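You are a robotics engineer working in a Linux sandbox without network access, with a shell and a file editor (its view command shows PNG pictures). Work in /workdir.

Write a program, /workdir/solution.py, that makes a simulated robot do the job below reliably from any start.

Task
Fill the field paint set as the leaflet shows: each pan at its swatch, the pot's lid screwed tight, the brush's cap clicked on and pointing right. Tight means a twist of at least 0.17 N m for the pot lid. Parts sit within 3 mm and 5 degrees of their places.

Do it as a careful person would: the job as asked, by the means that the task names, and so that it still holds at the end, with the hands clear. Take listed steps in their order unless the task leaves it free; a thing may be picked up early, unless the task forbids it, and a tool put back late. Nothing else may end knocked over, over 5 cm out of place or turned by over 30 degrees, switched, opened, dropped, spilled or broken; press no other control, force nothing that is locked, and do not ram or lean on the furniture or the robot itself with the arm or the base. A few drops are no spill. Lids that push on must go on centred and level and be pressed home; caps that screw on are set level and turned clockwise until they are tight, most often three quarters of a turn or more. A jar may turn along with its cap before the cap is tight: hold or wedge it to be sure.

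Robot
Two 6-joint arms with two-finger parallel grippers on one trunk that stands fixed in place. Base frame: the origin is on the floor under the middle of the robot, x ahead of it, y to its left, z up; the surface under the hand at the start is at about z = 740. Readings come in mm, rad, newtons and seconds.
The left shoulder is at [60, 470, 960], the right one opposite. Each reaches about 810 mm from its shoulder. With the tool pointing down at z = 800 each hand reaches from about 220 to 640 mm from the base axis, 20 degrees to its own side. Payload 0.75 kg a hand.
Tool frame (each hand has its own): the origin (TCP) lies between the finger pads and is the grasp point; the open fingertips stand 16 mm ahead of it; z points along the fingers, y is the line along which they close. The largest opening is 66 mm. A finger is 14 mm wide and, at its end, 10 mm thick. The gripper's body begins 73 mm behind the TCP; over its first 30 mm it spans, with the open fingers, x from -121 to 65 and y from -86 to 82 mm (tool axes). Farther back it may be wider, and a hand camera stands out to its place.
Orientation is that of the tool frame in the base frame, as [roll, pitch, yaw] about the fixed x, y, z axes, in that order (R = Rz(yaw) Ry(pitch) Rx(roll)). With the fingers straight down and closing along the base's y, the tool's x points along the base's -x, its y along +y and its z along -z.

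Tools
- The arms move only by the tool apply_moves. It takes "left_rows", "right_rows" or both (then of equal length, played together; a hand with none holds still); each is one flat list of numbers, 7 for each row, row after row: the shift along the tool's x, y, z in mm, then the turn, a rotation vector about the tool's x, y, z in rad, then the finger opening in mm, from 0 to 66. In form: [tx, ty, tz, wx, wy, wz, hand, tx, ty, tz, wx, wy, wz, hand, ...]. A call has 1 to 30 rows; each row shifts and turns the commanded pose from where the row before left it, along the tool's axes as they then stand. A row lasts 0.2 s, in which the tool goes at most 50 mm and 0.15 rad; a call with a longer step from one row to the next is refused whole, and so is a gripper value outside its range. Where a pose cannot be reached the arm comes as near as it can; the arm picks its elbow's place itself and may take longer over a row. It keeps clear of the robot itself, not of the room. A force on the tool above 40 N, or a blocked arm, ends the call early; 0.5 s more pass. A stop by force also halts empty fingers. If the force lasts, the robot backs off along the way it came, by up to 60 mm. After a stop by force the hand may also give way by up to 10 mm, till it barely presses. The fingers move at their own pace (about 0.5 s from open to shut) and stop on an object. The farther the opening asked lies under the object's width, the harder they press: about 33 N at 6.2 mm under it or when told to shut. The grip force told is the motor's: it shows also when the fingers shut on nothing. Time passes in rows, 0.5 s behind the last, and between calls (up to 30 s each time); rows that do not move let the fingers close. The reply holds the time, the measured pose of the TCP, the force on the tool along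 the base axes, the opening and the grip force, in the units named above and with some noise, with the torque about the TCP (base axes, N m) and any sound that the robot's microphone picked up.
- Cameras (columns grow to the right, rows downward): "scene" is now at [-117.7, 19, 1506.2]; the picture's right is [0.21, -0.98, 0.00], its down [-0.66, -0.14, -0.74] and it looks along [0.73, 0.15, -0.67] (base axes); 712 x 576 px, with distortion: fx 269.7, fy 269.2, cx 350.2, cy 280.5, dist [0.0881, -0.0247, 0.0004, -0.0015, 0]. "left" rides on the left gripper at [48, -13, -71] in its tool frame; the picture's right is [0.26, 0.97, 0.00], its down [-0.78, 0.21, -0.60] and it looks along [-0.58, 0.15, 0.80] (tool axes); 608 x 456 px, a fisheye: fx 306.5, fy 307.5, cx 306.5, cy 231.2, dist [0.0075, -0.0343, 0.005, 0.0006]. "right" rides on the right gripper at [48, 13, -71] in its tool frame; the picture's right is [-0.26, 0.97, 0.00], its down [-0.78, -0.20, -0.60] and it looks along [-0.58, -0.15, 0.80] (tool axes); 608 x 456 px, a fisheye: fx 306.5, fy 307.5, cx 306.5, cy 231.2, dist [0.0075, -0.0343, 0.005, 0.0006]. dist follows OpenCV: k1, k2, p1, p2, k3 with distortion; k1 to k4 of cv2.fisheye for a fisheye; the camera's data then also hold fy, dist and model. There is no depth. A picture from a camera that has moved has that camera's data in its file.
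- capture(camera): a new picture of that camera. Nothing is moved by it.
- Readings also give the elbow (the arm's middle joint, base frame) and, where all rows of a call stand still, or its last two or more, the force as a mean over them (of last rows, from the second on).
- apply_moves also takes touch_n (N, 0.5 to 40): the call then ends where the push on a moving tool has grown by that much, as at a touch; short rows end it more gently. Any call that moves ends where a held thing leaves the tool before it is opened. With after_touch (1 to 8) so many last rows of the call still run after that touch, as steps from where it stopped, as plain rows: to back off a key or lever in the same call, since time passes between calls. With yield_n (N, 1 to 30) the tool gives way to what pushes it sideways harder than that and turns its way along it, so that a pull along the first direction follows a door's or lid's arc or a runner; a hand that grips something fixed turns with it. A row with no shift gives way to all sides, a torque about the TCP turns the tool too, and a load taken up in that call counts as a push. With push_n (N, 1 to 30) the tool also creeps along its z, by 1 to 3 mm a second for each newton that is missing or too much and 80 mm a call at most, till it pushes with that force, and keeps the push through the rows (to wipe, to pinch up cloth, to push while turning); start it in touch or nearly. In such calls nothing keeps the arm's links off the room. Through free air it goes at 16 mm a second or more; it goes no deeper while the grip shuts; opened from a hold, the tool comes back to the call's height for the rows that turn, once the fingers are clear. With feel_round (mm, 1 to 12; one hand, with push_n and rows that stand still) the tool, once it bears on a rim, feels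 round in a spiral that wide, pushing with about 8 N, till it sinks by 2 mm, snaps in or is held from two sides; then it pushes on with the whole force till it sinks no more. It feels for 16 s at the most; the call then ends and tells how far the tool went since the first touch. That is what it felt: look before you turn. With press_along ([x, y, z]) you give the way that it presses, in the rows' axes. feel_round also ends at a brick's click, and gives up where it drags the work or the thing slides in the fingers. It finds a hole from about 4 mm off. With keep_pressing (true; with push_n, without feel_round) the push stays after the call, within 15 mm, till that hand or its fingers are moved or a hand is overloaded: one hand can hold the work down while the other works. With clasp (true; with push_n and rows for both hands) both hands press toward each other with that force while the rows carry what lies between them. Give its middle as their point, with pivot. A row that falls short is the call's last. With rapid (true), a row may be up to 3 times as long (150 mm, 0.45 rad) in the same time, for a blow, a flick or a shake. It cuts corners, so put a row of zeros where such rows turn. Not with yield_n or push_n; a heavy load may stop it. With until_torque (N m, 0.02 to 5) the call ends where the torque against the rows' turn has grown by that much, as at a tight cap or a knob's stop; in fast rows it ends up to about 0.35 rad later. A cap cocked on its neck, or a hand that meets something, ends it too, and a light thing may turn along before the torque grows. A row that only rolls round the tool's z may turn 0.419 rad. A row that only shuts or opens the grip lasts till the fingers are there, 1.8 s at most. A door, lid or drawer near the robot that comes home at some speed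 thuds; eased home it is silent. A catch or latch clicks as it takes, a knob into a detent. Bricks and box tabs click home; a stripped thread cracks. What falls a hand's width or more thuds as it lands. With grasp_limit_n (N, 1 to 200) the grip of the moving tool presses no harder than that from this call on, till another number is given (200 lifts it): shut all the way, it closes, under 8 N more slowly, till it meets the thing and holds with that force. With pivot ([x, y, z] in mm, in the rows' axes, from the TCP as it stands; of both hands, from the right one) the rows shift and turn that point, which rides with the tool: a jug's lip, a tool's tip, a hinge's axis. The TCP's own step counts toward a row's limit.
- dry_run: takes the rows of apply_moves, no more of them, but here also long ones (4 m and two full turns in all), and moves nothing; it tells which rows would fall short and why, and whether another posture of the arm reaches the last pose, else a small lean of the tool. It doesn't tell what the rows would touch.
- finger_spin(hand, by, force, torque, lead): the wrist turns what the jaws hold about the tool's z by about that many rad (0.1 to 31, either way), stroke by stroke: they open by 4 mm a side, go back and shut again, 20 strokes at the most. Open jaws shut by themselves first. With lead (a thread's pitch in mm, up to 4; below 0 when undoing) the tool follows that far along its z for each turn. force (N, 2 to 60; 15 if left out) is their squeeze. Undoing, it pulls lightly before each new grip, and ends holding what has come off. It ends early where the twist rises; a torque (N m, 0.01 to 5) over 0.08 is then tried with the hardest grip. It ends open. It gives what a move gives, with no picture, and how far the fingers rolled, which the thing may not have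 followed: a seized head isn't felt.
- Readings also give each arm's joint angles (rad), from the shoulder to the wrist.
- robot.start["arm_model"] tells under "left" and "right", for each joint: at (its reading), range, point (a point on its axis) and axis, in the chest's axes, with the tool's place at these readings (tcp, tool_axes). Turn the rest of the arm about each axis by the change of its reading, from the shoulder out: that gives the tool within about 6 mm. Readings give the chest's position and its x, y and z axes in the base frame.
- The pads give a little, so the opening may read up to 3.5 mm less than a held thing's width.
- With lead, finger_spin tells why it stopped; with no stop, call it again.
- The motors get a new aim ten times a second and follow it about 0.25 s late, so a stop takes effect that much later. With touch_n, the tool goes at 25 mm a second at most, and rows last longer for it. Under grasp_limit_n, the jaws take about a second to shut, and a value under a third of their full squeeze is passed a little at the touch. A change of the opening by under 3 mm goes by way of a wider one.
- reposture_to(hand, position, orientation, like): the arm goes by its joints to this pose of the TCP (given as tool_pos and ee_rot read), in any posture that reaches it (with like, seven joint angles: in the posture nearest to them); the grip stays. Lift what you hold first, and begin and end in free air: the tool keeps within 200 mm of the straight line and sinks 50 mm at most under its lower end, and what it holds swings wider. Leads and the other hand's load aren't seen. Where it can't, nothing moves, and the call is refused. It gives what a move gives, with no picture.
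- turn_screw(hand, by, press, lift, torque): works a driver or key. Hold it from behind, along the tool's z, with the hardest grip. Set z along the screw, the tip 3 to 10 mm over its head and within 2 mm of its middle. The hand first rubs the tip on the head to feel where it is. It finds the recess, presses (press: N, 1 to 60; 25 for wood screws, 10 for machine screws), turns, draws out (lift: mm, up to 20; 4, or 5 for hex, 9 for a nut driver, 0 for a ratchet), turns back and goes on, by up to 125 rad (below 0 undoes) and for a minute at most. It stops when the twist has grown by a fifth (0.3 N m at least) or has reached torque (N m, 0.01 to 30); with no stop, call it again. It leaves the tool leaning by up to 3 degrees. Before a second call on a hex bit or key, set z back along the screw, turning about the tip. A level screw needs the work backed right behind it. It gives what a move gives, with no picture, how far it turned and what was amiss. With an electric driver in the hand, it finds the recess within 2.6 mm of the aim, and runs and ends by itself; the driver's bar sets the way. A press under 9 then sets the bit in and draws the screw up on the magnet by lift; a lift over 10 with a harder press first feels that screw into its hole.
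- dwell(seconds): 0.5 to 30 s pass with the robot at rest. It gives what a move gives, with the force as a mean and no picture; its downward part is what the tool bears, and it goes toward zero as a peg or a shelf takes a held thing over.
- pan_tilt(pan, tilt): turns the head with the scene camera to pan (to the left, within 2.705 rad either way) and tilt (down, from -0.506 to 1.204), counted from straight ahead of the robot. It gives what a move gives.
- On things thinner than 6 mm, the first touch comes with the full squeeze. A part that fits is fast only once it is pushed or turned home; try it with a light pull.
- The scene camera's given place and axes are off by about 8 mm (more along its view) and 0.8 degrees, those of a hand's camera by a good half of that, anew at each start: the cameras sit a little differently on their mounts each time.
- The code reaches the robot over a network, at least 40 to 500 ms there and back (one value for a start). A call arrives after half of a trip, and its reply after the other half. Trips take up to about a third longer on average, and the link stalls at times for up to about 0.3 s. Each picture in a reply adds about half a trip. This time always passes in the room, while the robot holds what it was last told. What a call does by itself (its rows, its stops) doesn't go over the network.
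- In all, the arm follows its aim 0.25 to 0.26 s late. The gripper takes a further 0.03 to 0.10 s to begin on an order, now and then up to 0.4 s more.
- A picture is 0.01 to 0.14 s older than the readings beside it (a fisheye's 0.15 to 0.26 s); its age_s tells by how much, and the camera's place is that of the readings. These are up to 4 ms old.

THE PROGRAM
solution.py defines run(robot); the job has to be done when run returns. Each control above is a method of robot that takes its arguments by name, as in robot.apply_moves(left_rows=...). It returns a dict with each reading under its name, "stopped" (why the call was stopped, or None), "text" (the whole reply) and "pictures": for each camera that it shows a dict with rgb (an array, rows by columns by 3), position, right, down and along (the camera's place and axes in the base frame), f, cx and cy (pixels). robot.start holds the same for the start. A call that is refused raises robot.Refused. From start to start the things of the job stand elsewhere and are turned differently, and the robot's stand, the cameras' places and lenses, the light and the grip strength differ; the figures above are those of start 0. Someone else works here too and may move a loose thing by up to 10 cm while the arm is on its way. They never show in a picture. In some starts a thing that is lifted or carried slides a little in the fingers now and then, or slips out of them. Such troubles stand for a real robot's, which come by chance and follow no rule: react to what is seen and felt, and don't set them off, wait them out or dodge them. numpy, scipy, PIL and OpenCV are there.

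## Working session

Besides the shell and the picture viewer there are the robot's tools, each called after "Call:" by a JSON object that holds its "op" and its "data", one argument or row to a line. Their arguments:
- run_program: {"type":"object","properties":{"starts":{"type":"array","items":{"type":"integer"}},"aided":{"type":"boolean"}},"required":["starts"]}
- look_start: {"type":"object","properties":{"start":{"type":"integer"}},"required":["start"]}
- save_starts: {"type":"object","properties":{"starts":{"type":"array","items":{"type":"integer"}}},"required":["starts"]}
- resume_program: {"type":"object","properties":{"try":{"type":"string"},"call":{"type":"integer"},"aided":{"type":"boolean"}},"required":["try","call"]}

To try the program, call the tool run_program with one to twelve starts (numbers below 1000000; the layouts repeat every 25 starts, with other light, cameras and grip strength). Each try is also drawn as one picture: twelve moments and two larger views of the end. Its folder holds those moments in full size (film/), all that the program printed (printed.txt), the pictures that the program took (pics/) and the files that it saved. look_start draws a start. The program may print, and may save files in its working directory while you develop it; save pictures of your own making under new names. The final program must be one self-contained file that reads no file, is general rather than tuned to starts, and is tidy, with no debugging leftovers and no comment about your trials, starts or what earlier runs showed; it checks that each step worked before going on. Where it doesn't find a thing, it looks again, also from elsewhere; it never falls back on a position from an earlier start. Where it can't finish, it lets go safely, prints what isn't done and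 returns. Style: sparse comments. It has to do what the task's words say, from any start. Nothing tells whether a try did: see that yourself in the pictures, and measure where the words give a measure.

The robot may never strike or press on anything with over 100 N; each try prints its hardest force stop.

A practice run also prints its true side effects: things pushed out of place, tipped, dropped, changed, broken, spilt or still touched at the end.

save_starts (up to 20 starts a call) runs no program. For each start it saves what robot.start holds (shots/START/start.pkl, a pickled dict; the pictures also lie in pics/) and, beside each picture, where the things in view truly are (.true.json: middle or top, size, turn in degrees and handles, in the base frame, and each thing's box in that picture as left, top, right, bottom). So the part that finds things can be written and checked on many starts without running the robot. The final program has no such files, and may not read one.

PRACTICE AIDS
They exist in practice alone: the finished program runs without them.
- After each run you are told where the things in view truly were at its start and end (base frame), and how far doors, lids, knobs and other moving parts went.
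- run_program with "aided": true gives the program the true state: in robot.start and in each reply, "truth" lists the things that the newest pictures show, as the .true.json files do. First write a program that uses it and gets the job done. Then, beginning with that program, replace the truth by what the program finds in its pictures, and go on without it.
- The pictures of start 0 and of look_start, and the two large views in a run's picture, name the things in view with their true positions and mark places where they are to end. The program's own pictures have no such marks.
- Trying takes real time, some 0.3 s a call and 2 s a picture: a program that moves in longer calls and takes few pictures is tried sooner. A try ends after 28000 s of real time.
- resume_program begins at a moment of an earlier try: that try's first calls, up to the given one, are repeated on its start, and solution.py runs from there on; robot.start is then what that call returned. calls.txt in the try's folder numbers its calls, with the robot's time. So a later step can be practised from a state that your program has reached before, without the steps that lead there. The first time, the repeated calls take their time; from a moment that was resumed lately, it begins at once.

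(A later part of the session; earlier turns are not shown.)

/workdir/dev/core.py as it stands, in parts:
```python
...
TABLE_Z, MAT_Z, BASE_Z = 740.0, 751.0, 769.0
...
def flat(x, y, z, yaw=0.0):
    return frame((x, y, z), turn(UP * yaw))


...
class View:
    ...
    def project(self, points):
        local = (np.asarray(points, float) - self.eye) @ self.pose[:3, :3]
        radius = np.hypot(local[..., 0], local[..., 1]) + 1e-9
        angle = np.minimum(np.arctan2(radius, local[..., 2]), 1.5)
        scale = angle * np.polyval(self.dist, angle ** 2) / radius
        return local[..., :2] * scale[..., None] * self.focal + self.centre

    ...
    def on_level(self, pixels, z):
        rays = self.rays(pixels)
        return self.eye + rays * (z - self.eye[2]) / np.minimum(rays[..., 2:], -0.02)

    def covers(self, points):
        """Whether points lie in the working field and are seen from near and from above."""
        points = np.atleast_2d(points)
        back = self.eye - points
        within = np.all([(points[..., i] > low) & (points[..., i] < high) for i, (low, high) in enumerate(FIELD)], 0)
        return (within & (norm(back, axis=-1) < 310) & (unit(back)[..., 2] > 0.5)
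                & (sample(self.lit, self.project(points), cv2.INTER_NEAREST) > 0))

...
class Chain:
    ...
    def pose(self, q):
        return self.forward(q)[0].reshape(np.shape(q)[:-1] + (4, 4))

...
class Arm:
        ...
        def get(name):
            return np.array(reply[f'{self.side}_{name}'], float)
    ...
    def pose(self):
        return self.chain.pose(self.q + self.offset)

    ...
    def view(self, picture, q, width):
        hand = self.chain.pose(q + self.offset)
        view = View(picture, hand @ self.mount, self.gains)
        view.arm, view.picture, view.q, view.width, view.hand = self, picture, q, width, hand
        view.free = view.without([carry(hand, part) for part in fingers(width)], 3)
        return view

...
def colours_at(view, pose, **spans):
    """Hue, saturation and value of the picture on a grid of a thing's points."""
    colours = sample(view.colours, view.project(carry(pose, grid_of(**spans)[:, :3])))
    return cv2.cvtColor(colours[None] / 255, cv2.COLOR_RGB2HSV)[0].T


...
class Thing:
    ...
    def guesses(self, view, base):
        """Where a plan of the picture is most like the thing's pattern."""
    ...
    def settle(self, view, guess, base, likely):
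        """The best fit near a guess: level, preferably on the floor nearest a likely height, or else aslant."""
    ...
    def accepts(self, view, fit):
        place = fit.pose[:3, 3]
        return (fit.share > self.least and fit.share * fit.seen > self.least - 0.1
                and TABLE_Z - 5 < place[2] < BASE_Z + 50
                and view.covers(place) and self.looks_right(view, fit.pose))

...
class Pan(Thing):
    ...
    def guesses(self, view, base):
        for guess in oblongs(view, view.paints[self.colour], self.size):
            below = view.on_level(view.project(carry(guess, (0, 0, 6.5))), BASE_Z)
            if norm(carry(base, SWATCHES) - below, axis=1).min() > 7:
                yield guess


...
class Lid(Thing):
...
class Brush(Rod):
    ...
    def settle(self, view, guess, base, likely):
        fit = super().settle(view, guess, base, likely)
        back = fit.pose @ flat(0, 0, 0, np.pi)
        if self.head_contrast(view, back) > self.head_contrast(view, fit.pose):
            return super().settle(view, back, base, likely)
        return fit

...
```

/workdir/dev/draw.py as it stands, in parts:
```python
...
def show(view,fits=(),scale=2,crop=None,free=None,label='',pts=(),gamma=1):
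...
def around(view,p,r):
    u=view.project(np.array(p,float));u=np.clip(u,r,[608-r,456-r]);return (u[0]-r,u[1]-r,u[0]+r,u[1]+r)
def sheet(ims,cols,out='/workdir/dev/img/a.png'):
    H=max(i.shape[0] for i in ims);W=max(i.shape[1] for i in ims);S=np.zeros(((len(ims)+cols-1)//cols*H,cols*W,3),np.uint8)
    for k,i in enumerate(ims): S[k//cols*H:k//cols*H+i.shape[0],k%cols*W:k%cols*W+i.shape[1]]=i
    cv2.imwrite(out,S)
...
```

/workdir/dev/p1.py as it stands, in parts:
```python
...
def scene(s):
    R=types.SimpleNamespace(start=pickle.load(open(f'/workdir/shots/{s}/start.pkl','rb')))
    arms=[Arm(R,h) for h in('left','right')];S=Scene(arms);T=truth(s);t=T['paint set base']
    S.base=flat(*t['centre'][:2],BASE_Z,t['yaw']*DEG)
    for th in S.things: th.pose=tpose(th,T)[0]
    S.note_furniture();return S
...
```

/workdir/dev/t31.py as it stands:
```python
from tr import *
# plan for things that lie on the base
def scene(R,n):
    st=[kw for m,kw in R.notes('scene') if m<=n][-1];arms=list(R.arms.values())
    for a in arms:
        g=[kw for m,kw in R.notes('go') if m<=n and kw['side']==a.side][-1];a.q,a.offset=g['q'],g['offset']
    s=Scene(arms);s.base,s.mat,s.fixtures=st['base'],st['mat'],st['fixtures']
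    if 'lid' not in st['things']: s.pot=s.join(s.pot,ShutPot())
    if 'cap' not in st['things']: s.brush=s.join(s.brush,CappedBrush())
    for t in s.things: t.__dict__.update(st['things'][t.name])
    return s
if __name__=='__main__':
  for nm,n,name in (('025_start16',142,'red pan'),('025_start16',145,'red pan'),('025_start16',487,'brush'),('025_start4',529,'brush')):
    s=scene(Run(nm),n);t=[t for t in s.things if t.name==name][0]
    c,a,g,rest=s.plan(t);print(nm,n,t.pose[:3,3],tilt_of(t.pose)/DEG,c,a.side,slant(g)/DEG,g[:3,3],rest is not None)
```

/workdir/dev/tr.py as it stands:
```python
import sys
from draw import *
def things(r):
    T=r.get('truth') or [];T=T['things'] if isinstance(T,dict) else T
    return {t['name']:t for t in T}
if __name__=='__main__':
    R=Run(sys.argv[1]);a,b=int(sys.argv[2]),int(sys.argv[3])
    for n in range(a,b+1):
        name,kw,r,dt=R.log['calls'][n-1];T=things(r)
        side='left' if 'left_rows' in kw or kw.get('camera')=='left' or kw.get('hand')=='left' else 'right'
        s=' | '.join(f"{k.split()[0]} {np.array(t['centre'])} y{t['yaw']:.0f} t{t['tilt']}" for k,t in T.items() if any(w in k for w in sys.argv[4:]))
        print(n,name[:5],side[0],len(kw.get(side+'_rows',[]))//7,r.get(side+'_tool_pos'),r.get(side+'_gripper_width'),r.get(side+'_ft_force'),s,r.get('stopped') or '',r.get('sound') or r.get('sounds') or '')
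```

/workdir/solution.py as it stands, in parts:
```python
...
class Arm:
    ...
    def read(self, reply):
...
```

Call:
{"op": "run_program", "data": {
  "starts": [317,310,318,300,302,305,308,313],
  "aided": true
}}

```text
start 317: the program ran to its end; ended at 617 s after 288 calls; force stops 0; side effects: none; picture: runs/041_start317/film.png
truly, at the start (base frame, mm): paint set base middle [387.0, -16.0, 760.0], turned -89.0 degrees; yellow full pan middle [582.0, 14.0, 757.0], turned -80.0 degrees; orange full pan middle [518.0, -65.0, 757.0], turned -80.0 degrees; red full pan middle [608.0, 92.0, 757.0], turned -96.0 degrees; pink full pan middle [539.0, -114.0, 757.0], turned 31.0 degrees; purple full pan middle [517.0, -13.0, 757.0], turned -103.0 degrees; blue full pan middle [558.0, -163.0, 757.0], turned -38.0 degrees; teal full pan middle [515.0, 91.0, 757.0], turned -80.0 degrees; green full pan middle [586.0, -77.0, 757.0], turned -115.0 degrees; brown full pan middle [516.0, 39.0, 757.0], turned -85.0 degrees; mixing plate middle [584.0, 262.0, 758.0], turned 65.0 degrees; grey eraser middle [377.0, -216.0, 758.0], turned -161.0 degrees; water pot middle [305.0, -197.0, 771.0], turned -159.0 degrees; pocket brush middle [372.0, 144.0, 765.0], turned -89.0 degrees; pot lid middle [441.0, -262.0, 757.0], turned -159.0 degrees; brush cap middle [365.0, 208.0, 765.0], turned -89.0 degrees
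truly, at the end (base frame, mm): paint set base middle [387.0, -16.0, 760.0], turned -89.0 degrees; yellow full pan middle [520.0, 115.0, 760.0], turned -52.0 degrees; orange full pan middle [520.0, -65.0, 757.0], turned -80.0 degrees; red full pan middle [605.0, 87.0, 757.0], turned -96.0 degrees; pink full pan middle [454.0, -34.0, 775.0], turned 96.0 degrees; purple full pan middle [414.0, -14.0, 775.0], turned -105.0 degrees; blue full pan middle [560.0, -163.0, 757.0], turned -37.0 degrees; teal full pan middle [487.0, 85.0, 760.0], turned 65.0 degrees; green full pan middle [497.0, -116.0, 757.0], turned 74.0 degrees; brown full pan middle [438.0, -78.0, 775.0], turned -88.0 degrees; mixing plate middle [479.0, 144.0, 767.0], turned 76.0 degrees; grey eraser middle [363.0, -99.0, 774.0], turned -113.0 degrees; water pot middle [306.0, -196.0, 771.0], turned -159.0 degrees; pocket brush middle [366.0, 112.0, 757.0], turned -102.0 degrees; pot lid middle [413.0, -205.0, 757.0], turned -159.0 degrees; brush cap middle [357.0, 132.0, 757.0], turned 74.0 degrees
Traceback (most recent call last):
  File "solution.py", line 2306, in run
    f(Spy(robot))
    ~^^^^^^^^^^^^
  File "solution.py", line 2225, in run
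    job.fill()
    ~~~~~~~~^^
  File "solution.py", line 2403, in fill
    raise RuntimeError('enough')
RuntimeError: enough

start 310: the program ran to its end; ended at 647 s after 250 calls; force stops 0; side effects: none; picture: runs/041_start310/film.png
truly, at the start (base frame, mm): paint set base middle [388.0, -30.0, 760.0], turned -88.0 degrees; yellow full pan middle [582.0, 2.0, 757.0], turned -79.0 degrees; orange full pan middle [504.0, -80.0, 757.0], turned 158.0 degrees; red full pan middle [566.0, 77.0, 757.0], turned 177.0 degrees; pink full pan middle [521.0, -130.0, 757.0], turned -84.0 degrees; purple full pan middle [533.0, -31.0, 757.0], turned -78.0 degrees; blue full pan middle [572.0, -161.0, 757.0], turned 169.0 degrees; teal full pan middle [515.0, 78.0, 757.0], turned -79.0 degrees; green full pan middle [603.0, -49.0, 757.0], turned -31.0 degrees; brown full pan middle [517.0, 26.0, 757.0], turned -84.0 degrees; mixing plate middle [401.0, 261.0, 756.0], turned 36.0 degrees; grey eraser middle [533.0, -220.0, 758.0], turned -22.0 degrees; water pot middle [375.0, -265.0, 771.0], turned 104.0 degrees; pocket brush middle [372.0, 129.0, 765.0], turned -88.0 degrees; pot lid middle [448.0, -186.0, 757.0], turned -164.0 degrees; brush cap middle [364.0, 194.0, 765.0], turned -88.0 degrees
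truly, at the end (base frame, mm): paint set base middle [388.0, -30.0, 760.0], turned -88.0 degrees; yellow full pan middle [491.0, 44.0, 766.0], turned 146.0 degrees; orange full pan middle [441.0, -4.0, 778.0], turned 118.0 degrees; red full pan middle [455.0, 34.0, 775.0], turned 125.0 degrees; pink full pan middle [530.0, -72.0, 766.0], turned 110.0 degrees; purple full pan middle [525.0, -29.0, 757.0], turned -79.0 degrees; blue full pan middle [528.0, -129.0, 757.0], turned -158.0 degrees; teal full pan middle [514.0, 76.0, 757.0], turned -79.0 degrees; green full pan middle [508.0, -85.0, 757.0], turned -95.0 degrees; brown full pan middle [382.0, -186.0, 757.0], turned -111.0 degrees; mixing plate middle [373.0, 161.0, 770.0], turned -6.0 degrees; grey eraser middle [533.0, -217.0, 758.0], turned -26.0 degrees; water pot middle [361.0, -113.0, 788.0], turned 96.0 degrees; pocket brush middle [374.0, 130.0, 765.0], turned -91.0 degrees; pot lid middle [425.0, -166.0, 757.0], turned -165.0 degrees; brush cap middle [364.0, 194.0, 765.0], turned -89.0 degrees
Traceback (most recent call last):
  File "solution.py", line 2306, in run
    f(Spy(robot))
    ~^^^^^^^^^^^^
  File "solution.py", line 2225, in run
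    job.fill()
    ~~~~~~~~^^
  File "solution.py", line 2403, in fill
    raise RuntimeError('enough')
RuntimeError: enough

start 318: the program ran to its end; ended at 616 s after 268 calls; force stops 0; side effects: none; picture: runs/041_start318/film.png
truly, at the start (base frame, mm): paint set base middle [391.0, -15.0, 760.0], turned -93.0 degrees; yellow full pan middle [587.0, 2.0, 757.0], turned -84.0 degrees; orange full pan middle [528.0, -131.0, 757.0], turned -43.0 degrees; red full pan middle [604.0, 85.0, 757.0], turned -66.0 degrees; pink full pan middle [514.0, -185.0, 757.0], turned -15.0 degrees; purple full pan middle [539.0, -27.0, 757.0], turned -98.0 degrees; blue full pan middle [576.0, -172.0, 757.0], turned -97.0 degrees; teal full pan middle [538.0, 107.0, 757.0], turned -74.0 degrees; green full pan middle [601.0, -108.0, 757.0], turned -136.0 degrees; brown full pan middle [523.0, 31.0, 757.0], turned -89.0 degrees; mixing plate middle [560.0, 282.0, 754.0], turned -54.0 degrees; grey eraser middle [600.0, -227.0, 758.0], turned 174.0 degrees; water pot middle [363.0, -236.0, 771.0], turned 64.0 degrees; pocket brush middle [386.0, 145.0, 765.0], turned -93.0 degrees; pot lid middle [464.0, -232.0, 757.0], turned 0.0 degrees; brush cap middle [384.0, 210.0, 765.0], turned -93.0 degrees
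truly, at the end (base frame, mm): paint set base middle [391.0, -15.0, 760.0], turned -93.0 degrees; yellow full pan middle [501.0, 131.0, 757.0], turned -99.0 degrees; orange full pan middle [454.0, -1.0, 775.0], turned 26.0 degrees; red full pan middle [508.0, 52.0, 757.0], turned -55.0 degrees; pink full pan middle [493.0, -130.0, 757.0], turned 17.0 degrees; purple full pan middle [539.0, -29.0, 757.0], turned -98.0 degrees; blue full pan middle [524.0, -120.0, 757.0], turned -82.0 degrees; teal full pan middle [537.0, 107.0, 757.0], turned -73.0 degrees; green full pan middle [593.0, -113.0, 757.0], turned -131.0 degrees; brown full pan middle [454.0, -73.0, 775.0], turned -83.0 degrees; mixing plate middle [561.0, 282.0, 754.0], turned -49.0 degrees; grey eraser middle [485.0, -125.0, 774.0], turned -145.0 degrees; water pot middle [362.0, -238.0, 771.0], turned 64.0 degrees; pocket brush middle [362.0, 61.0, 774.0], turned -139.0 degrees; pot lid middle [426.0, -178.0, 757.0], turned -2.0 degrees; brush cap middle [477.0, 196.0, 757.0], turned 11.0 degrees
Traceback (most recent call last):
  File "solution.py", line 2306, in run
    f(Spy(robot))
    ~^^^^^^^^^^^^
  File "solution.py", line 2225, in run
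    job.fill()
    ~~~~~~~~^^
  File "solution.py", line 2403, in fill
    raise RuntimeError('enough')
RuntimeError: enough

start 300: the program ran to its end; ended at 612 s after 268 calls; force stops 0; side effects: none; picture: runs/041_start300/film.png
truly, at the start (base frame, mm): paint set base middle [390.0, 81.0, 760.0], turned -94.0 degrees; yellow full pan middle [587.0, 93.0, 757.0], turned -85.0 degrees; orange full pan middle [525.0, -21.0, 757.0], turned 112.0 degrees; red full pan middle [590.0, 145.0, 757.0], turned -108.0 degrees; pink full pan middle [502.0, -98.0, 757.0], turned -4.0 degrees; purple full pan middle [531.0, 30.0, 757.0], turned -77.0 degrees; blue full pan middle [574.0, -99.0, 757.0], turned 111.0 degrees; teal full pan middle [551.0, 202.0, 757.0], turned -117.0 degrees; green full pan middle [597.0, 5.0, 757.0], turned -91.0 degrees; brown full pan middle [524.0, 123.0, 757.0], turned -90.0 degrees; mixing plate middle [375.0, 401.0, 753.0], turned 130.0 degrees; grey eraser middle [576.0, -49.0, 758.0], turned -95.0 degrees; water pot middle [373.0, -153.0, 771.0], turned 171.0 degrees; pocket brush middle [390.0, 241.0, 765.0], turned -94.0 degrees; pot lid middle [457.0, -166.0, 757.0], turned 62.0 degrees; brush cap middle [389.0, 306.0, 765.0], turned -94.0 degrees
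truly, at the end (base frame, mm): paint set base middle [390.0, 81.0, 760.0], turned -94.0 degrees; yellow full pan middle [461.0, 153.0, 775.0], turned -103.0 degrees; orange full pan middle [503.0, 6.0, 757.0], turned 170.0 degrees; red full pan middle [435.0, 124.0, 774.0], turned -94.0 degrees; pink full pan middle [504.0, -96.0, 757.0], turned -4.0 degrees; purple full pan middle [487.0, -23.0, 757.0], turned -72.0 degrees; blue full pan middle [453.0, -123.0, 757.0], turned 162.0 degrees; teal full pan middle [491.0, 48.0, 760.0], turned 177.0 degrees; brown full pan middle [421.0, -10.0, 776.0], turned -4.0 degrees; mixing plate middle [530.0, 194.0, 766.0], turned 127.0 degrees; grey eraser middle [574.0, -49.0, 758.0], turned -95.0 degrees; water pot middle [358.0, -73.0, 771.0], turned 169.0 degrees; pocket brush middle [382.0, 242.0, 765.0], turned -94.0 degrees; pot lid middle [372.0, -15.0, 775.0], turned 59.0 degrees; brush cap middle [373.0, 127.0, 770.0], turned -31.0 degrees; paint set board middle [455.0, 76.0, 752.0], turned -94.0 degrees
Traceback (most recent call last):
  File "solution.py", line 2306, in run
    f(Spy(robot))
    ~^^^^^^^^^^^^
  File "solution.py", line 2225, in run
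    job.fill()
    ~~~~~~~~^^
  File "solution.py", line 2403, in fill
    raise RuntimeError('enough')
RuntimeError: enough

start 302: the program ran to its end; ended at 615 s after 277 calls; force stops 0; side effects: none; picture: runs/041_start302/film.png
truly, at the start (base frame, mm): paint set base middle [391.0, -69.0, 760.0], turned -92.0 degrees; yellow full pan middle [607.0, -36.0, 757.0], turned 123.0 degrees; orange full pan middle [519.0, -125.0, 757.0], turned -83.0 degrees; red full pan middle [585.0, 55.0, 757.0], turned -14.0 degrees; pink full pan middle [518.0, -224.0, 757.0], turned 91.0 degrees; purple full pan middle [521.0, -73.0, 757.0], turned -106.0 degrees; blue full pan middle [610.0, -208.0, 757.0], turned 140.0 degrees; teal full pan middle [524.0, 31.0, 757.0], turned -83.0 degrees; green full pan middle [544.0, -162.0, 757.0], turned 78.0 degrees; brown full pan middle [522.0, -21.0, 757.0], turned -88.0 degrees; mixing plate middle [508.0, 234.0, 754.0], turned 131.0 degrees; grey eraser middle [539.0, -351.0, 758.0], turned 147.0 degrees; water pot middle [290.0, -306.0, 771.0], turned 116.0 degrees; pocket brush middle [384.0, 91.0, 765.0], turned -92.0 degrees; pot lid middle [435.0, -241.0, 757.0], turned 49.0 degrees; brush cap middle [381.0, 156.0, 765.0], turned -92.0 degrees
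truly, at the end (base frame, mm): paint set base middle [391.0, -69.0, 760.0], turned -92.0 degrees; yellow full pan middle [592.0, -37.0, 757.0], turned 122.0 degrees; orange full pan middle [501.0, -103.0, 757.0], turned -85.0 degrees; red full pan middle [504.0, 13.0, 760.0], turned 42.0 degrees; pink full pan middle [516.0, -223.0, 757.0], turned 90.0 degrees; purple full pan middle [505.0, -75.0, 757.0], turned -102.0 degrees; blue full pan middle [517.0, -172.0, 757.0], turned -146.0 degrees; teal full pan middle [466.0, -51.0, 775.0], turned -70.0 degrees; green full pan middle [505.0, -135.0, 757.0], turned 146.0 degrees; brown full pan middle [450.0, -125.0, 775.0], turned -95.0 degrees; mixing plate middle [474.0, 56.0, 769.0], turned -5.0 degrees; grey eraser middle [503.0, -292.0, 758.0], turned 135.0 degrees; water pot middle [305.0, -273.0, 771.0], turned 115.0 degrees; pocket brush middle [356.0, 59.0, 757.0], turned 75.0 degrees; pot lid middle [368.0, -159.0, 775.0], turned 45.0 degrees; brush cap middle [381.0, 157.0, 765.0], turned -91.0 degrees
Traceback (most recent call last):
  File "solution.py", line 2306, in run
    f(Spy(robot))
    ~^^^^^^^^^^^^
  File "solution.py", line 2225, in run
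    job.fill()
    ~~~~~~~~^^
  File "solution.py", line 2403, in fill
    raise RuntimeError('enough')
RuntimeError: enough

start 305: the program ran to its end; ended at 713 s after 322 calls; force stops 0; side effects: none; picture: runs/041_start305/film.png
truly, at the start (base frame, mm): paint set base middle [389.0, 57.0, 760.0], turned -91.0 degrees; yellow full pan middle [585.0, 79.0, 757.0], turned -82.0 degrees; orange full pan middle [518.0, 2.0, 757.0], turned -82.0 degrees; red full pan middle [604.0, 160.0, 757.0], turned 54.0 degrees; pink full pan middle [510.0, -98.0, 757.0], turned -174.0 degrees; purple full pan middle [519.0, 54.0, 757.0], turned -105.0 degrees; blue full pan middle [565.0, -94.0, 757.0], turned -133.0 degrees; teal full pan middle [530.0, 166.0, 757.0], turned -174.0 degrees; green full pan middle [567.0, 27.0, 757.0], turned -71.0 degrees; brown full pan middle [530.0, 99.0, 757.0], turned -59.0 degrees; mixing plate middle [471.0, 331.0, 758.0], turned 117.0 degrees; grey eraser middle [394.0, -232.0, 755.0], turned -146.0 degrees; water pot middle [337.0, -185.0, 771.0], turned 163.0 degrees; pocket brush middle [380.0, 216.0, 765.0], turned -91.0 degrees; pot lid middle [439.0, -131.0, 757.0], turned -105.0 degrees; brush cap middle [375.0, 281.0, 765.0], turned -91.0 degrees
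truly, at the end (base frame, mm): paint set base middle [389.0, 57.0, 760.0], turned -91.0 degrees; yellow full pan middle [499.0, 193.0, 757.0], turned -67.0 degrees; orange full pan middle [436.0, 50.0, 778.0], turned -61.0 degrees; red full pan middle [506.0, 115.0, 757.0], turned 75.0 degrees; pink full pan middle [372.0, -90.0, 757.0], turned -94.0 degrees; purple full pan middle [518.0, 59.0, 757.0], turned -103.0 degrees; blue full pan middle [514.0, -52.0, 757.0], turned -112.0 degrees; teal full pan middle [518.0, 144.0, 757.0], turned 176.0 degrees; green full pan middle [428.0, -11.0, 775.0], turned -77.0 degrees; brown full pan middle [523.0, 34.0, 757.0], turned -94.0 degrees; mixing plate middle [384.0, 154.0, 776.0], turned 94.0 degrees; grey eraser middle [379.0, -153.0, 758.0], turned -124.0 degrees; water pot middle [329.0, -125.0, 771.0], turned 127.0 degrees; pocket brush middle [351.0, 121.0, 772.0], turned -162.0 degrees; pot lid middle [438.0, -131.0, 757.0], turned -105.0 degrees; brush cap middle [411.0, 251.0, 757.0], turned -54.0 degrees
Traceback (most recent call last):
  File "solution.py", line 2306, in run
    f(Spy(robot))
    ~^^^^^^^^^^^^
  File "solution.py", line 2225, in run
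    job.fill()
    ~~~~~~~~^^
  File "solution.py", line 2403, in fill
    raise RuntimeError('enough')
RuntimeError: enough

start 308: the program ran to its end; ended at 631 s after 277 calls; force stops 0; side effects: none; picture: runs/041_start308/film.png
truly, at the start (base frame, mm): paint set base middle [340.0, -60.0, 760.0], turned -90.0 degrees; yellow full pan middle [535.0, -34.0, 757.0], turned -81.0 degrees; orange full pan middle [470.0, -112.0, 757.0], turned -81.0 degrees; red full pan middle [564.0, 18.0, 757.0], turned 141.0 degrees; pink full pan middle [501.0, -156.0, 757.0], turned -65.0 degrees; purple full pan middle [456.0, -53.0, 757.0], turned -25.0 degrees; blue full pan middle [535.0, -219.0, 757.0], turned 91.0 degrees; teal full pan middle [457.0, 51.0, 757.0], turned -41.0 degrees; green full pan middle [551.0, -80.0, 757.0], turned -34.0 degrees; brown full pan middle [470.0, -8.0, 757.0], turned -86.0 degrees; mixing plate middle [434.0, 242.0, 753.0], turned -170.0 degrees; grey eraser middle [369.0, -349.0, 755.0], turned 45.0 degrees; water pot middle [282.0, -253.0, 771.0], turned -8.0 degrees; pocket brush middle [328.0, 99.0, 765.0], turned -90.0 degrees; pot lid middle [441.0, -278.0, 757.0], turned 2.0 degrees; brush cap middle [322.0, 164.0, 765.0], turned -90.0 degrees
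truly, at the end (base frame, mm): paint set base middle [340.0, -60.0, 760.0], turned -90.0 degrees; yellow full pan middle [475.0, -28.0, 760.0], turned -87.0 degrees; orange full pan middle [407.0, -47.0, 775.0], turned -158.0 degrees; red full pan middle [516.0, 17.0, 757.0], turned 125.0 degrees; pink full pan middle [471.0, -105.0, 757.0], turned -115.0 degrees; purple full pan middle [516.0, -59.0, 757.0], turned 67.0 degrees; blue full pan middle [381.0, -108.0, 777.0], turned 114.0 degrees; teal full pan middle [443.0, -30.0, 757.0], turned -40.0 degrees; green full pan middle [456.0, -126.0, 766.0], turned -4.0 degrees; brown full pan middle [469.0, -5.0, 757.0], turned -88.0 degrees; mixing plate middle [431.0, 250.0, 747.0], turned -177.0 degrees; grey eraser middle [318.0, -210.0, 758.0], turned 73.0 degrees; pocket brush middle [326.0, -16.0, 771.0], turned -162.0 degrees; pot lid middle [374.0, -207.0, 757.0], turned 1.0 degrees; brush cap middle [367.0, 118.0, 757.0], turned -33.0 degrees; paint set board middle [405.0, -60.0, 752.0], turned -90.0 degrees
Traceback (most recent call last):
  File "solution.py", line 2306, in run
    f(Spy(robot))
    ~^^^^^^^^^^^^
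  File "solution.py", line 2225, in run
    job.fill()
    ~~~~~~~~^^
  File "solution.py", line 2403, in fill
    raise RuntimeError('enough')
RuntimeError: enough

start 313: the program ran to its end; ended at 594 s after 264 calls; force stops 0; side effects: none; picture: runs/041_start313/film.png
truly, at the start (base frame, mm): paint set base middle [340.0, -60.0, 760.0], turned -90.0 degrees; yellow full pan middle [519.0, -36.0, 757.0], turned -75.0 degrees; orange full pan middle [470.0, -112.0, 757.0], turned -81.0 degrees; red full pan middle [545.0, 16.0, 757.0], turned -24.0 degrees; pink full pan middle [470.0, -164.0, 757.0], turned -86.0 degrees; purple full pan middle [470.0, -60.0, 757.0], turned -104.0 degrees; blue full pan middle [499.0, -213.0, 757.0], turned 56.0 degrees; teal full pan middle [470.0, 44.0, 757.0], turned -81.0 degrees; green full pan middle [535.0, -86.0, 757.0], turned -86.0 degrees; brown full pan middle [470.0, -8.0, 757.0], turned -86.0 degrees; mixing plate middle [411.0, 168.0, 758.0], turned -45.0 degrees; grey eraser middle [521.0, -361.0, 747.0], turned 172.0 degrees; water pot middle [347.0, -272.0, 771.0], turned 81.0 degrees; pocket brush middle [328.0, 99.0, 765.0], turned -90.0 degrees; pot lid middle [455.0, -286.0, 757.0], turned -106.0 degrees; brush cap middle [322.0, 164.0, 765.0], turned -90.0 degrees
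truly, at the end (base frame, mm): paint set base middle [342.0, -119.0, 760.0], turned -90.0 degrees; yellow full pan middle [498.0, -32.0, 757.0], turned -82.0 degrees; orange full pan middle [467.0, -112.0, 757.0], turned -81.0 degrees; red full pan middle [511.0, 0.0, 757.0], turned -30.0 degrees; pink full pan middle [454.0, -151.0, 757.0], turned -88.0 degrees; purple full pan middle [404.0, -104.0, 775.0], turned -108.0 degrees; blue full pan middle [499.0, -213.0, 757.0], turned 57.0 degrees; teal full pan middle [408.0, -65.0, 775.0], turned 63.0 degrees; green full pan middle [391.0, -186.0, 775.0], turned -59.0 degrees; brown full pan middle [470.0, -8.0, 757.0], turned -86.0 degrees; mixing plate middle [356.0, -18.0, 776.0], turned 117.0 degrees; grey eraser middle [521.0, -361.0, 747.0], turned 172.0 degrees; water pot middle [346.0, -271.0, 771.0], turned 81.0 degrees; pocket brush middle [304.0, 9.0, 769.0], turned 23.0 degrees; pot lid middle [342.0, -211.0, 775.0], turned -105.0 degrees; brush cap middle [324.0, 165.0, 765.0], turned -91.0 degrees
Traceback (most recent call last):
  File "solution.py", line 2306, in run
    f(Spy(robot))
    ~^^^^^^^^^^^^
  File "solution.py", line 2225, in run
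    job.fill()
    ~~~~~~~~^^
  File "solution.py", line 2403, in fill
    raise RuntimeError('enough')
RuntimeError: enough
```

```bash
cd /workdir/dev; cp final_038.py ../solution.py; cat > d1.py <<'EOF'
import glob,re
for f in sorted(glob.glob('/workdir/runs/041_*/log.txt')):
    L=open(f).read().splitlines(); print(f.split('/')[-2])
    end={l.split('END ')[1].split(' [')[0]:l.split('END ')[1] for l in L if 'END ' in l}
    for i,l in enumerate(L):
        if 'refound' in l:
            name=l.split('refound ')[1].split(' None')[0].split(' (')[0]; e=[v for k,v in end.items() if name.split()[0] in k.split() and (name!='pot' or 'water' in k) and (name!='brush' or 'pocket' in k)]
            tilt=float(e[0].split()[-1]) if e else -1
            if 'None' in l or (tilt>3 and name not in('cap','brush')): print('  ',l.split()[0],name,'NOT FOUND' if 'None' in l else 'found '+re.sub(r'array|np.float64|\s+',' ',l.split('(',1)[1].split('))')[0])[:60],'|',e[0].split('[')[1] if e else '?')
        if 'TROUBLE' in l and 'dropped' not in l: print('  ',l[:130])
EOF
python3 d1.py; grep -h -A9 "== mixing" ../runs/041_*/log.txt | grep "plan\|at grip\|width\|held" | cut -c1-130
```

```text
041_start300
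   56 yellow pan NOT FOUND | 461.0, 153.0, 775.0] -103.00 0
   82 red pan found  ([432.24, 127.39, 770.18]),  (0.15947879323032382 | 435.0, 124.0, 774.0] -94.00 14
   124 blue pan NOT FOUND | 453.0, -123.0, 757.0] 162.00 180
   138 teal pan NOT FOUND | 491.0, 48.0, 760.0] 177.00 90
   155 green pan NOT FOUND | ?
   168 brown pan NOT FOUND | 421.0, -10.0, 776.0] -4.00 90
   210 mixing plate found  ([527.76, 197.44, 765.66]),  (20.229481539876005 | 530.0, 194.0, 766.0] 127.00 21
   236 lid NOT FOUND | 372.0, -15.0, 775.0] 59.00 0
041_start302
   84 red pan NOT FOUND | 504.0, 13.0, 760.0] 42.00 90
   164 green pan NOT FOUND | 505.0, -135.0, 757.0] 146.00 180
   177 brown pan NOT FOUND | 450.0, -125.0, 775.0] -95.00 0
   221 mixing plate found  ([473.36, 58.47, 766.82]),  (28.141338188445868 | 474.0, 56.0, 769.0] -5.00 30
041_start305
   69 orange pan NOT FOUND | 436.0, 50.0, 778.0] -61.00 90
   169 brown pan NOT FOUND | 523.0, 34.0, 757.0] -94.00 180
   282 pot NOT FOUND | 329.0, -125.0, 771.0] 127.00 95
041_start308
   56 yellow pan NOT FOUND | 475.0, -28.0, 760.0] -87.00 90
   100 pink pan NOT FOUND | 471.0, -105.0, 757.0] -115.00 180
   126 blue pan NOT FOUND | 381.0, -108.0, 777.0] 114.00 83
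   141 teal pan NOT FOUND | 443.0, -30.0, 757.0] -40.00 180
   160 green pan NOT FOUND | 456.0, -126.0, 766.0] -4.00 90
   232 pot NOT FOUND | ?
041_start310
   56 yellow pan NOT FOUND | 491.0, 44.0, 766.0] 146.00 90
   71 orange pan NOT FOUND | 441.0, -4.0, 778.0] 118.00 90
   98 pink pan NOT FOUND | 530.0, -72.0, 766.0] 110.00 90
   216 mixing plate found  ([377.65, 153.45, 769.81]),  (14.886181880236634 | 373.0, 161.0, 770.0] -6.00 15
   230 pot found  ([ 361.69, -120.18, 788.99]),  (14.036847132826583 | 361.0, -113.0, 788.0] 96.00 15
   243  521s   TROUBLE no way was found to bring the brush to its place
   246  527s   TROUBLE no way was found to bring the cap to its place
041_start313
   109 purple pan NOT FOUND | 404.0, -104.0, 775.0] -108.00 0
   137 teal pan NOT FOUND | 408.0, -65.0, 775.0] 63.00 180
   163  354s   TROUBLE the fingers did not get down beside the brown pan
   175  373s   TROUBLE the fingers did not get down beside the eraser
   233 lid NOT FOUND | 342.0, -211.0, 775.0] -105.00 0
041_start317
   57 yellow pan NOT FOUND | 520.0, 115.0, 760.0] -52.00 90
   105 pink pan NOT FOUND | 454.0, -34.0, 775.0] 96.00 0
   154 teal pan NOT FOUND | 487.0, 85.0, 760.0] 65.00 90
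   168 green pan NOT FOUND | 497.0, -116.0, 757.0] 74.00 180
   202 eraser found  ([359.87, -98.66, 769.51]),  (0.11334548066655754 | 363.0, -99.0, 774.0] -113.00 9
   230 mixing plate found  ([473.02, 147.03, 766.67]),  (12.500421192638417 | 479.0, 144.0, 767.0] 76.00 13
   255 lid NOT FOUND | 413.0, -205.0, 757.0] -159.00 0
041_start318
   171 brown pan NOT FOUND | 454.0, -73.0, 775.0] -83.00 0
   184 eraser NOT FOUND | 485.0, -125.0, 774.0] -145.00 9
   212 mixing plate found  ([561.46, 281.93, 753.14]),  (8.503099571824567 | 561.0, 282.0, 754.0] -49.00 9
182  384s   plan mixing plate left 11.63 lean 8.00 skew 0.00 None
185  389s   plan mixing plate left 10.12 lean 8.00 skew 0.00 None
187  391s     at grip [1.16 0.29 1.03] -0.78 [-0.7  0.   1.7]
188  392s     width 30.20 30.80
190  395s     held [ 0.06 -0.09 -0.11] [ 0.05  0.02 -0.08] 0.83 0.64 190
197  412s   plan mixing plate left 3.02 lean 0.00 skew 0.00 None
190  384s   plan mixing plate left 11.75 lean 8.00 skew 0.00 None
193  389s   plan mixing plate left 9.45 lean 8.00 skew 0.00 None
195  391s     at grip [-1.29 -0.1  -0.04] 0.10 [-1.3  0.7  2.5]
196  392s     width 30.00 30.80
198  395s     held [-0.81  0.02 -0.31] [-0.14  0.36  0.17] 0.81 0.63 198
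205  406s   plan mixing plate left 7.00 lean 24.00 skew 0.00 None
240  465s   plan mixing plate left 11.72 lean 8.00 skew 0.00 None
243  470s   plan mixing plate left 9.31 lean 8.00 skew 0.00 None
245  471s     at grip [ 0.28 -0.67  0.38] -0.34 [ 0.3 -1.2  0.3]
246  472s     width 29.90 30.80
248  475s     held [ 0.04 -0.04 -0.  ] [0.01 0.19 0.18] 0.66 0.64 248
255  484s   plan mixing plate left 3.05 lean 0.00 skew 0.00 None
190  384s   plan mixing plate left 11.70 lean 8.00 skew 0.00 None
193  390s   plan mixing plate left 9.35 lean 8.00 skew 0.00 None
195  392s     at grip [-0.43  0.01  0.93] -0.89 [ 2.4 -2.1  4.8]
196  393s     width 30.10 30.80
198  396s     held [ 0.38 -0.01  0.25] [0.06 0.12 0.16] 0.58 0.65 198
205  408s   plan mixing plate left 3.35 lean 0.00 skew 0.00 None
188  423s   plan mixing plate left 11.82 lean 8.00 skew 0.00 None
191  429s   plan mixing plate left 10.16 lean 16.00 skew 0.00 None
193  431s     at grip [0.22 0.53 0.17] -0.20 [-2.7  2.3  1.4]
194  432s     width 30.00 30.80
196  436s     held [-0.14 -0.03 -0.15] [-0.05  0.02  0.08] 0.59 0.65 196
203  445s   plan mixing plate left 3.42 lean 0.00 skew 0.00 None
177  375s   plan mixing plate left 12.96 lean 8.00 skew 0.00 None
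180  381s   plan mixing plate left 10.49 lean 8.00 skew 0.00 None
182  383s     at grip [ 0.17 -0.09 -0.02] -0.00 [-2.2  2.3  2.1]
183  383s     width 29.90 30.80
185  386s     held [-0.75  0.06 -0.36] [-0.04  0.16  0.15] 0.81 0.63 185
192  397s   plan mixing plate left 3.09 lean 8.00 skew 0.00 None
202  372s   plan mixing plate left 12.50 lean 16.00 skew 0.00 None
205  377s   plan mixing plate left 10.29 lean 16.00 skew 0.00 None
207  379s     at grip [ 1.14 -0.05  0.3 ] -0.60 [-4.5  2.7  2.9]
208  380s     width 30.30 30.80
210  383s     held [-0.82 -0.16 -0.08] [ 0.17 -0.04 -0.1 ] 0.66 0.61 210
217  391s   plan mixing plate left 3.39 lean 8.00 skew 0.00 None
184  379s   plan mixing plate left 11.88 lean 8.00 skew 0.00 None
187  385s   plan mixing plate left 10.06 lean 8.00 skew 0.00 None
189  387s     at grip [0.35 0.56 0.33] -0.42 [-4.9  2.3  0.5]
190  388s     width 30.10 30.80
192  391s     held [-0.16  0.07 -0.19] [-0.01 -0.09  0.13] 0.79 0.63 192
199  401s   plan mixing plate left 2.96 lean 8.00 skew 0.00 None
```

```bash
cd /workdir/dev; export OMP_NUM_THREADS=1 OPENBLAS_NUM_THREADS=1; cat > d2.py <<'EOF'
from t31 import *
def truth(R,n):
    T=R.log['calls'][n-1][2].get('truth') or [];return T['things'] if isinstance(T,dict) else T
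def key(name): return {'pot':'water pot','brush':'pocket brush','lid':'pot lid','cap':'brush cap','eraser':'grey eraser'}.get(name,name.replace(' pan',' full pan'))
if __name__=='__main__':
  ims=[]
  for f in sorted(glob.glob('/workdir/runs/041_*/log.txt')):
    nm=f.split('/')[-2];R=Run(nm)
    for l in open(f):
        if 'refound' in l and 'None' in l:
            n=int(l.split()[0]);name=l.split('refound ')[1].split(' None')[0]
            t=[t for t in truth(R,n) if t['name']==key(name)]
            if not t: continue
            v=R.view(n);ims.append(show(v,[],2.6,around(v,t[0]['centre'],45),label=f"{nm[-3:]} {n} {name[:6]} {t[0]['tilt']}"))
  print(t[0]);sheet(ims,7)
EOF
python3 d2.py
```

```text
{'name': 'grey eraser', 'centre': [485.0, -125.0, 774.0], 'size': [24.0, 36.0, 14.0], 'yaw': -145.0, 'tilt': 9, 'foot_top_z': [764.0, 784.0]}
```

View /workdir/dev/img/a.png

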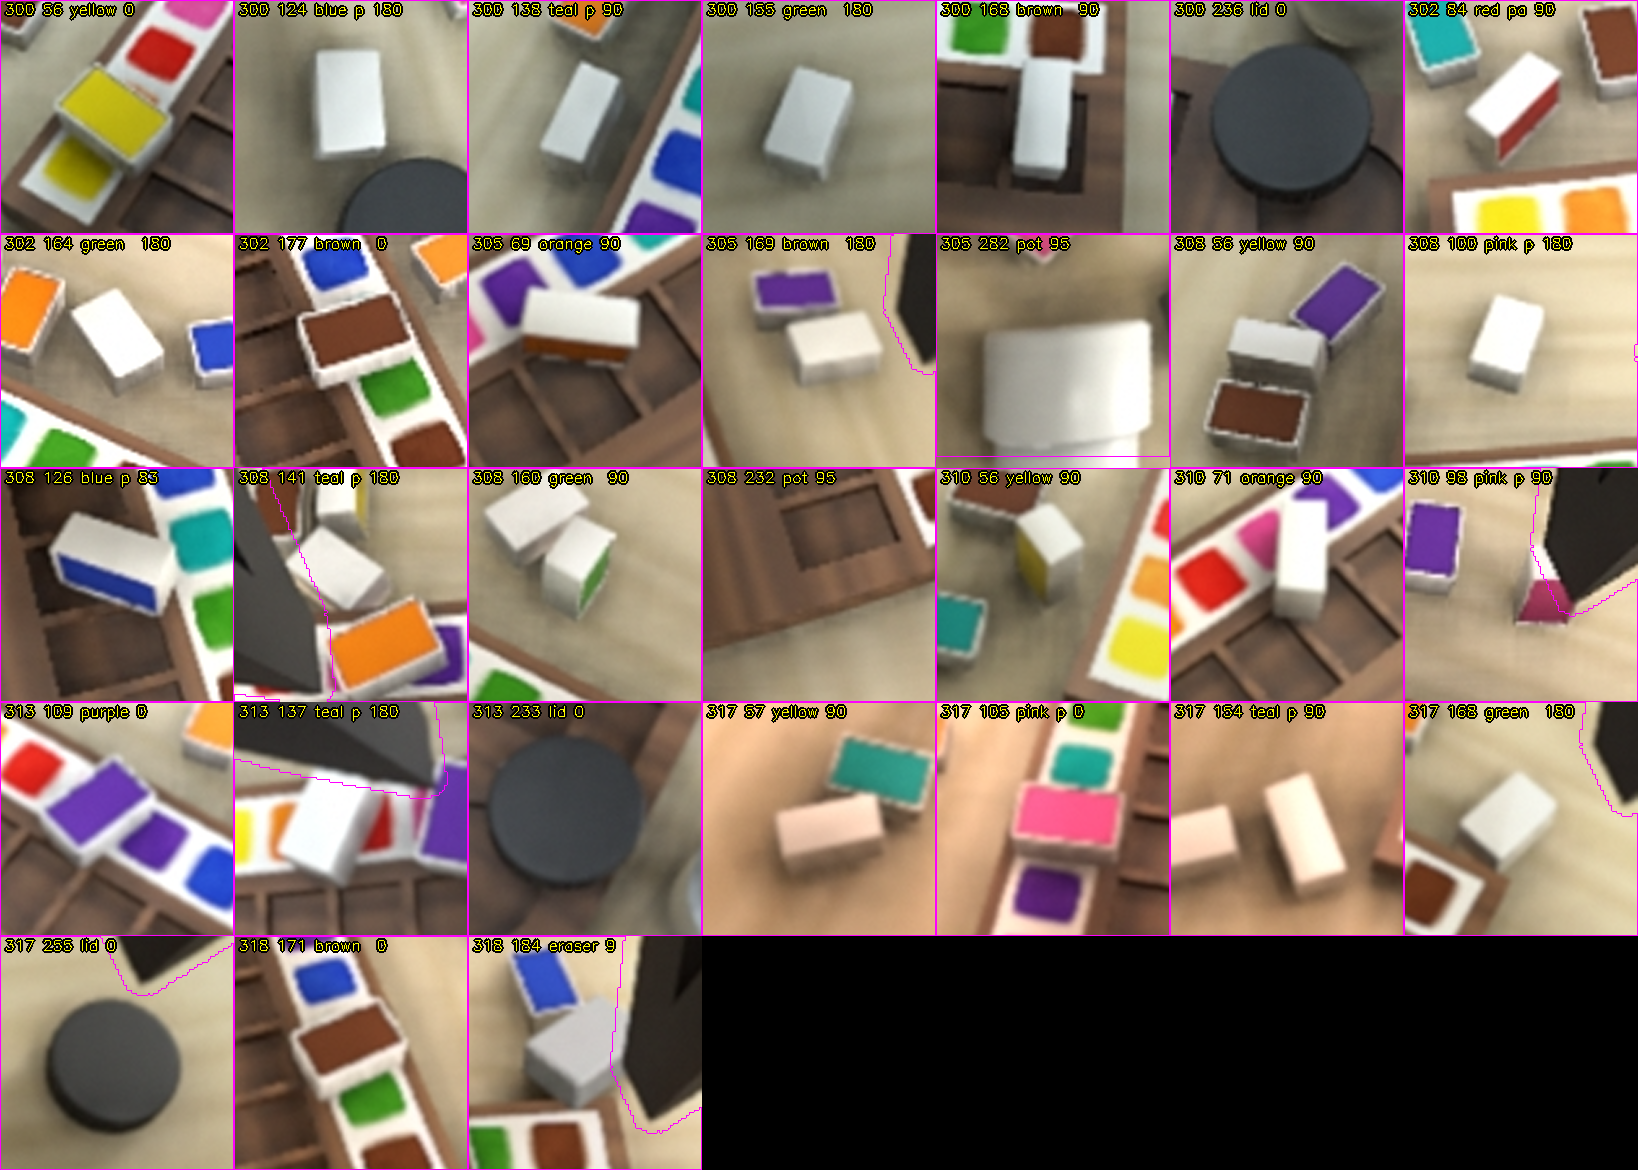

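```bash
cd /workdir/dev; export OMP_NUM_THREADS=1 OPENBLAS_NUM_THREADS=1; cat > d3.py <<'EOF'
from d2 import *
ims=[]
for nm,n in (('041_start300',236),('041_start313',233),('041_start317',255)):
    R=Run(nm);v=R.view(n);s=scene(R,n);t=Lid();c=np.array([x for x in truth(R,n) if x['name']=='pot lid'][0]['centre'])
    G=list(t.guesses(v,s.base));print(nm,c,[g[:3,3] for g in G])
    g=flat(*v.on_level(v.project(c+(0,0,6)),MAT_Z+12)[:2],MAT_Z+6)
    f=t.settle(v,g,s.base,MAT_Z);_,sat,val=colours_at(v,f.pose,x=(-11,0,11),y=(-11,0,11),z=[6])
    print('  ',f.pose[:3,3],f.share,f.seen,v.covers(f.pose[:3,3]),np.median(sat),val.max()/v.brightness,val.std(),t.accepts(v,f))
    ims.append(show(v,[f],3,around(v,c,70),gamma=0.6))
sheet(ims,3)
EOF
python3 d3.py
```

```text
041_start300 [372. -15. 775.] [array([239.5,  59.1, 757. ]), array([239.5,  36.6, 757. ]), array([191.5,  15.6, 757. ])]
   [370.06 -14.03 772.95] 0.8481012658227848 1.0 [ True] 0.081321076 0.3366024 0.007936951 True
041_start313 [ 342. -211.  775.] []
   [ 342.11 -205.83  772.12] 0.9240506329113924 1.0 [ True] 0.07438853 0.3233065 0.015491821 True
041_start317 [ 413. -205.  757.] []
   [ 409.53 -203.97  754.99] 1.0 1.0 [ True] 0.0535507 0.3942426 0.01592682 True
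```

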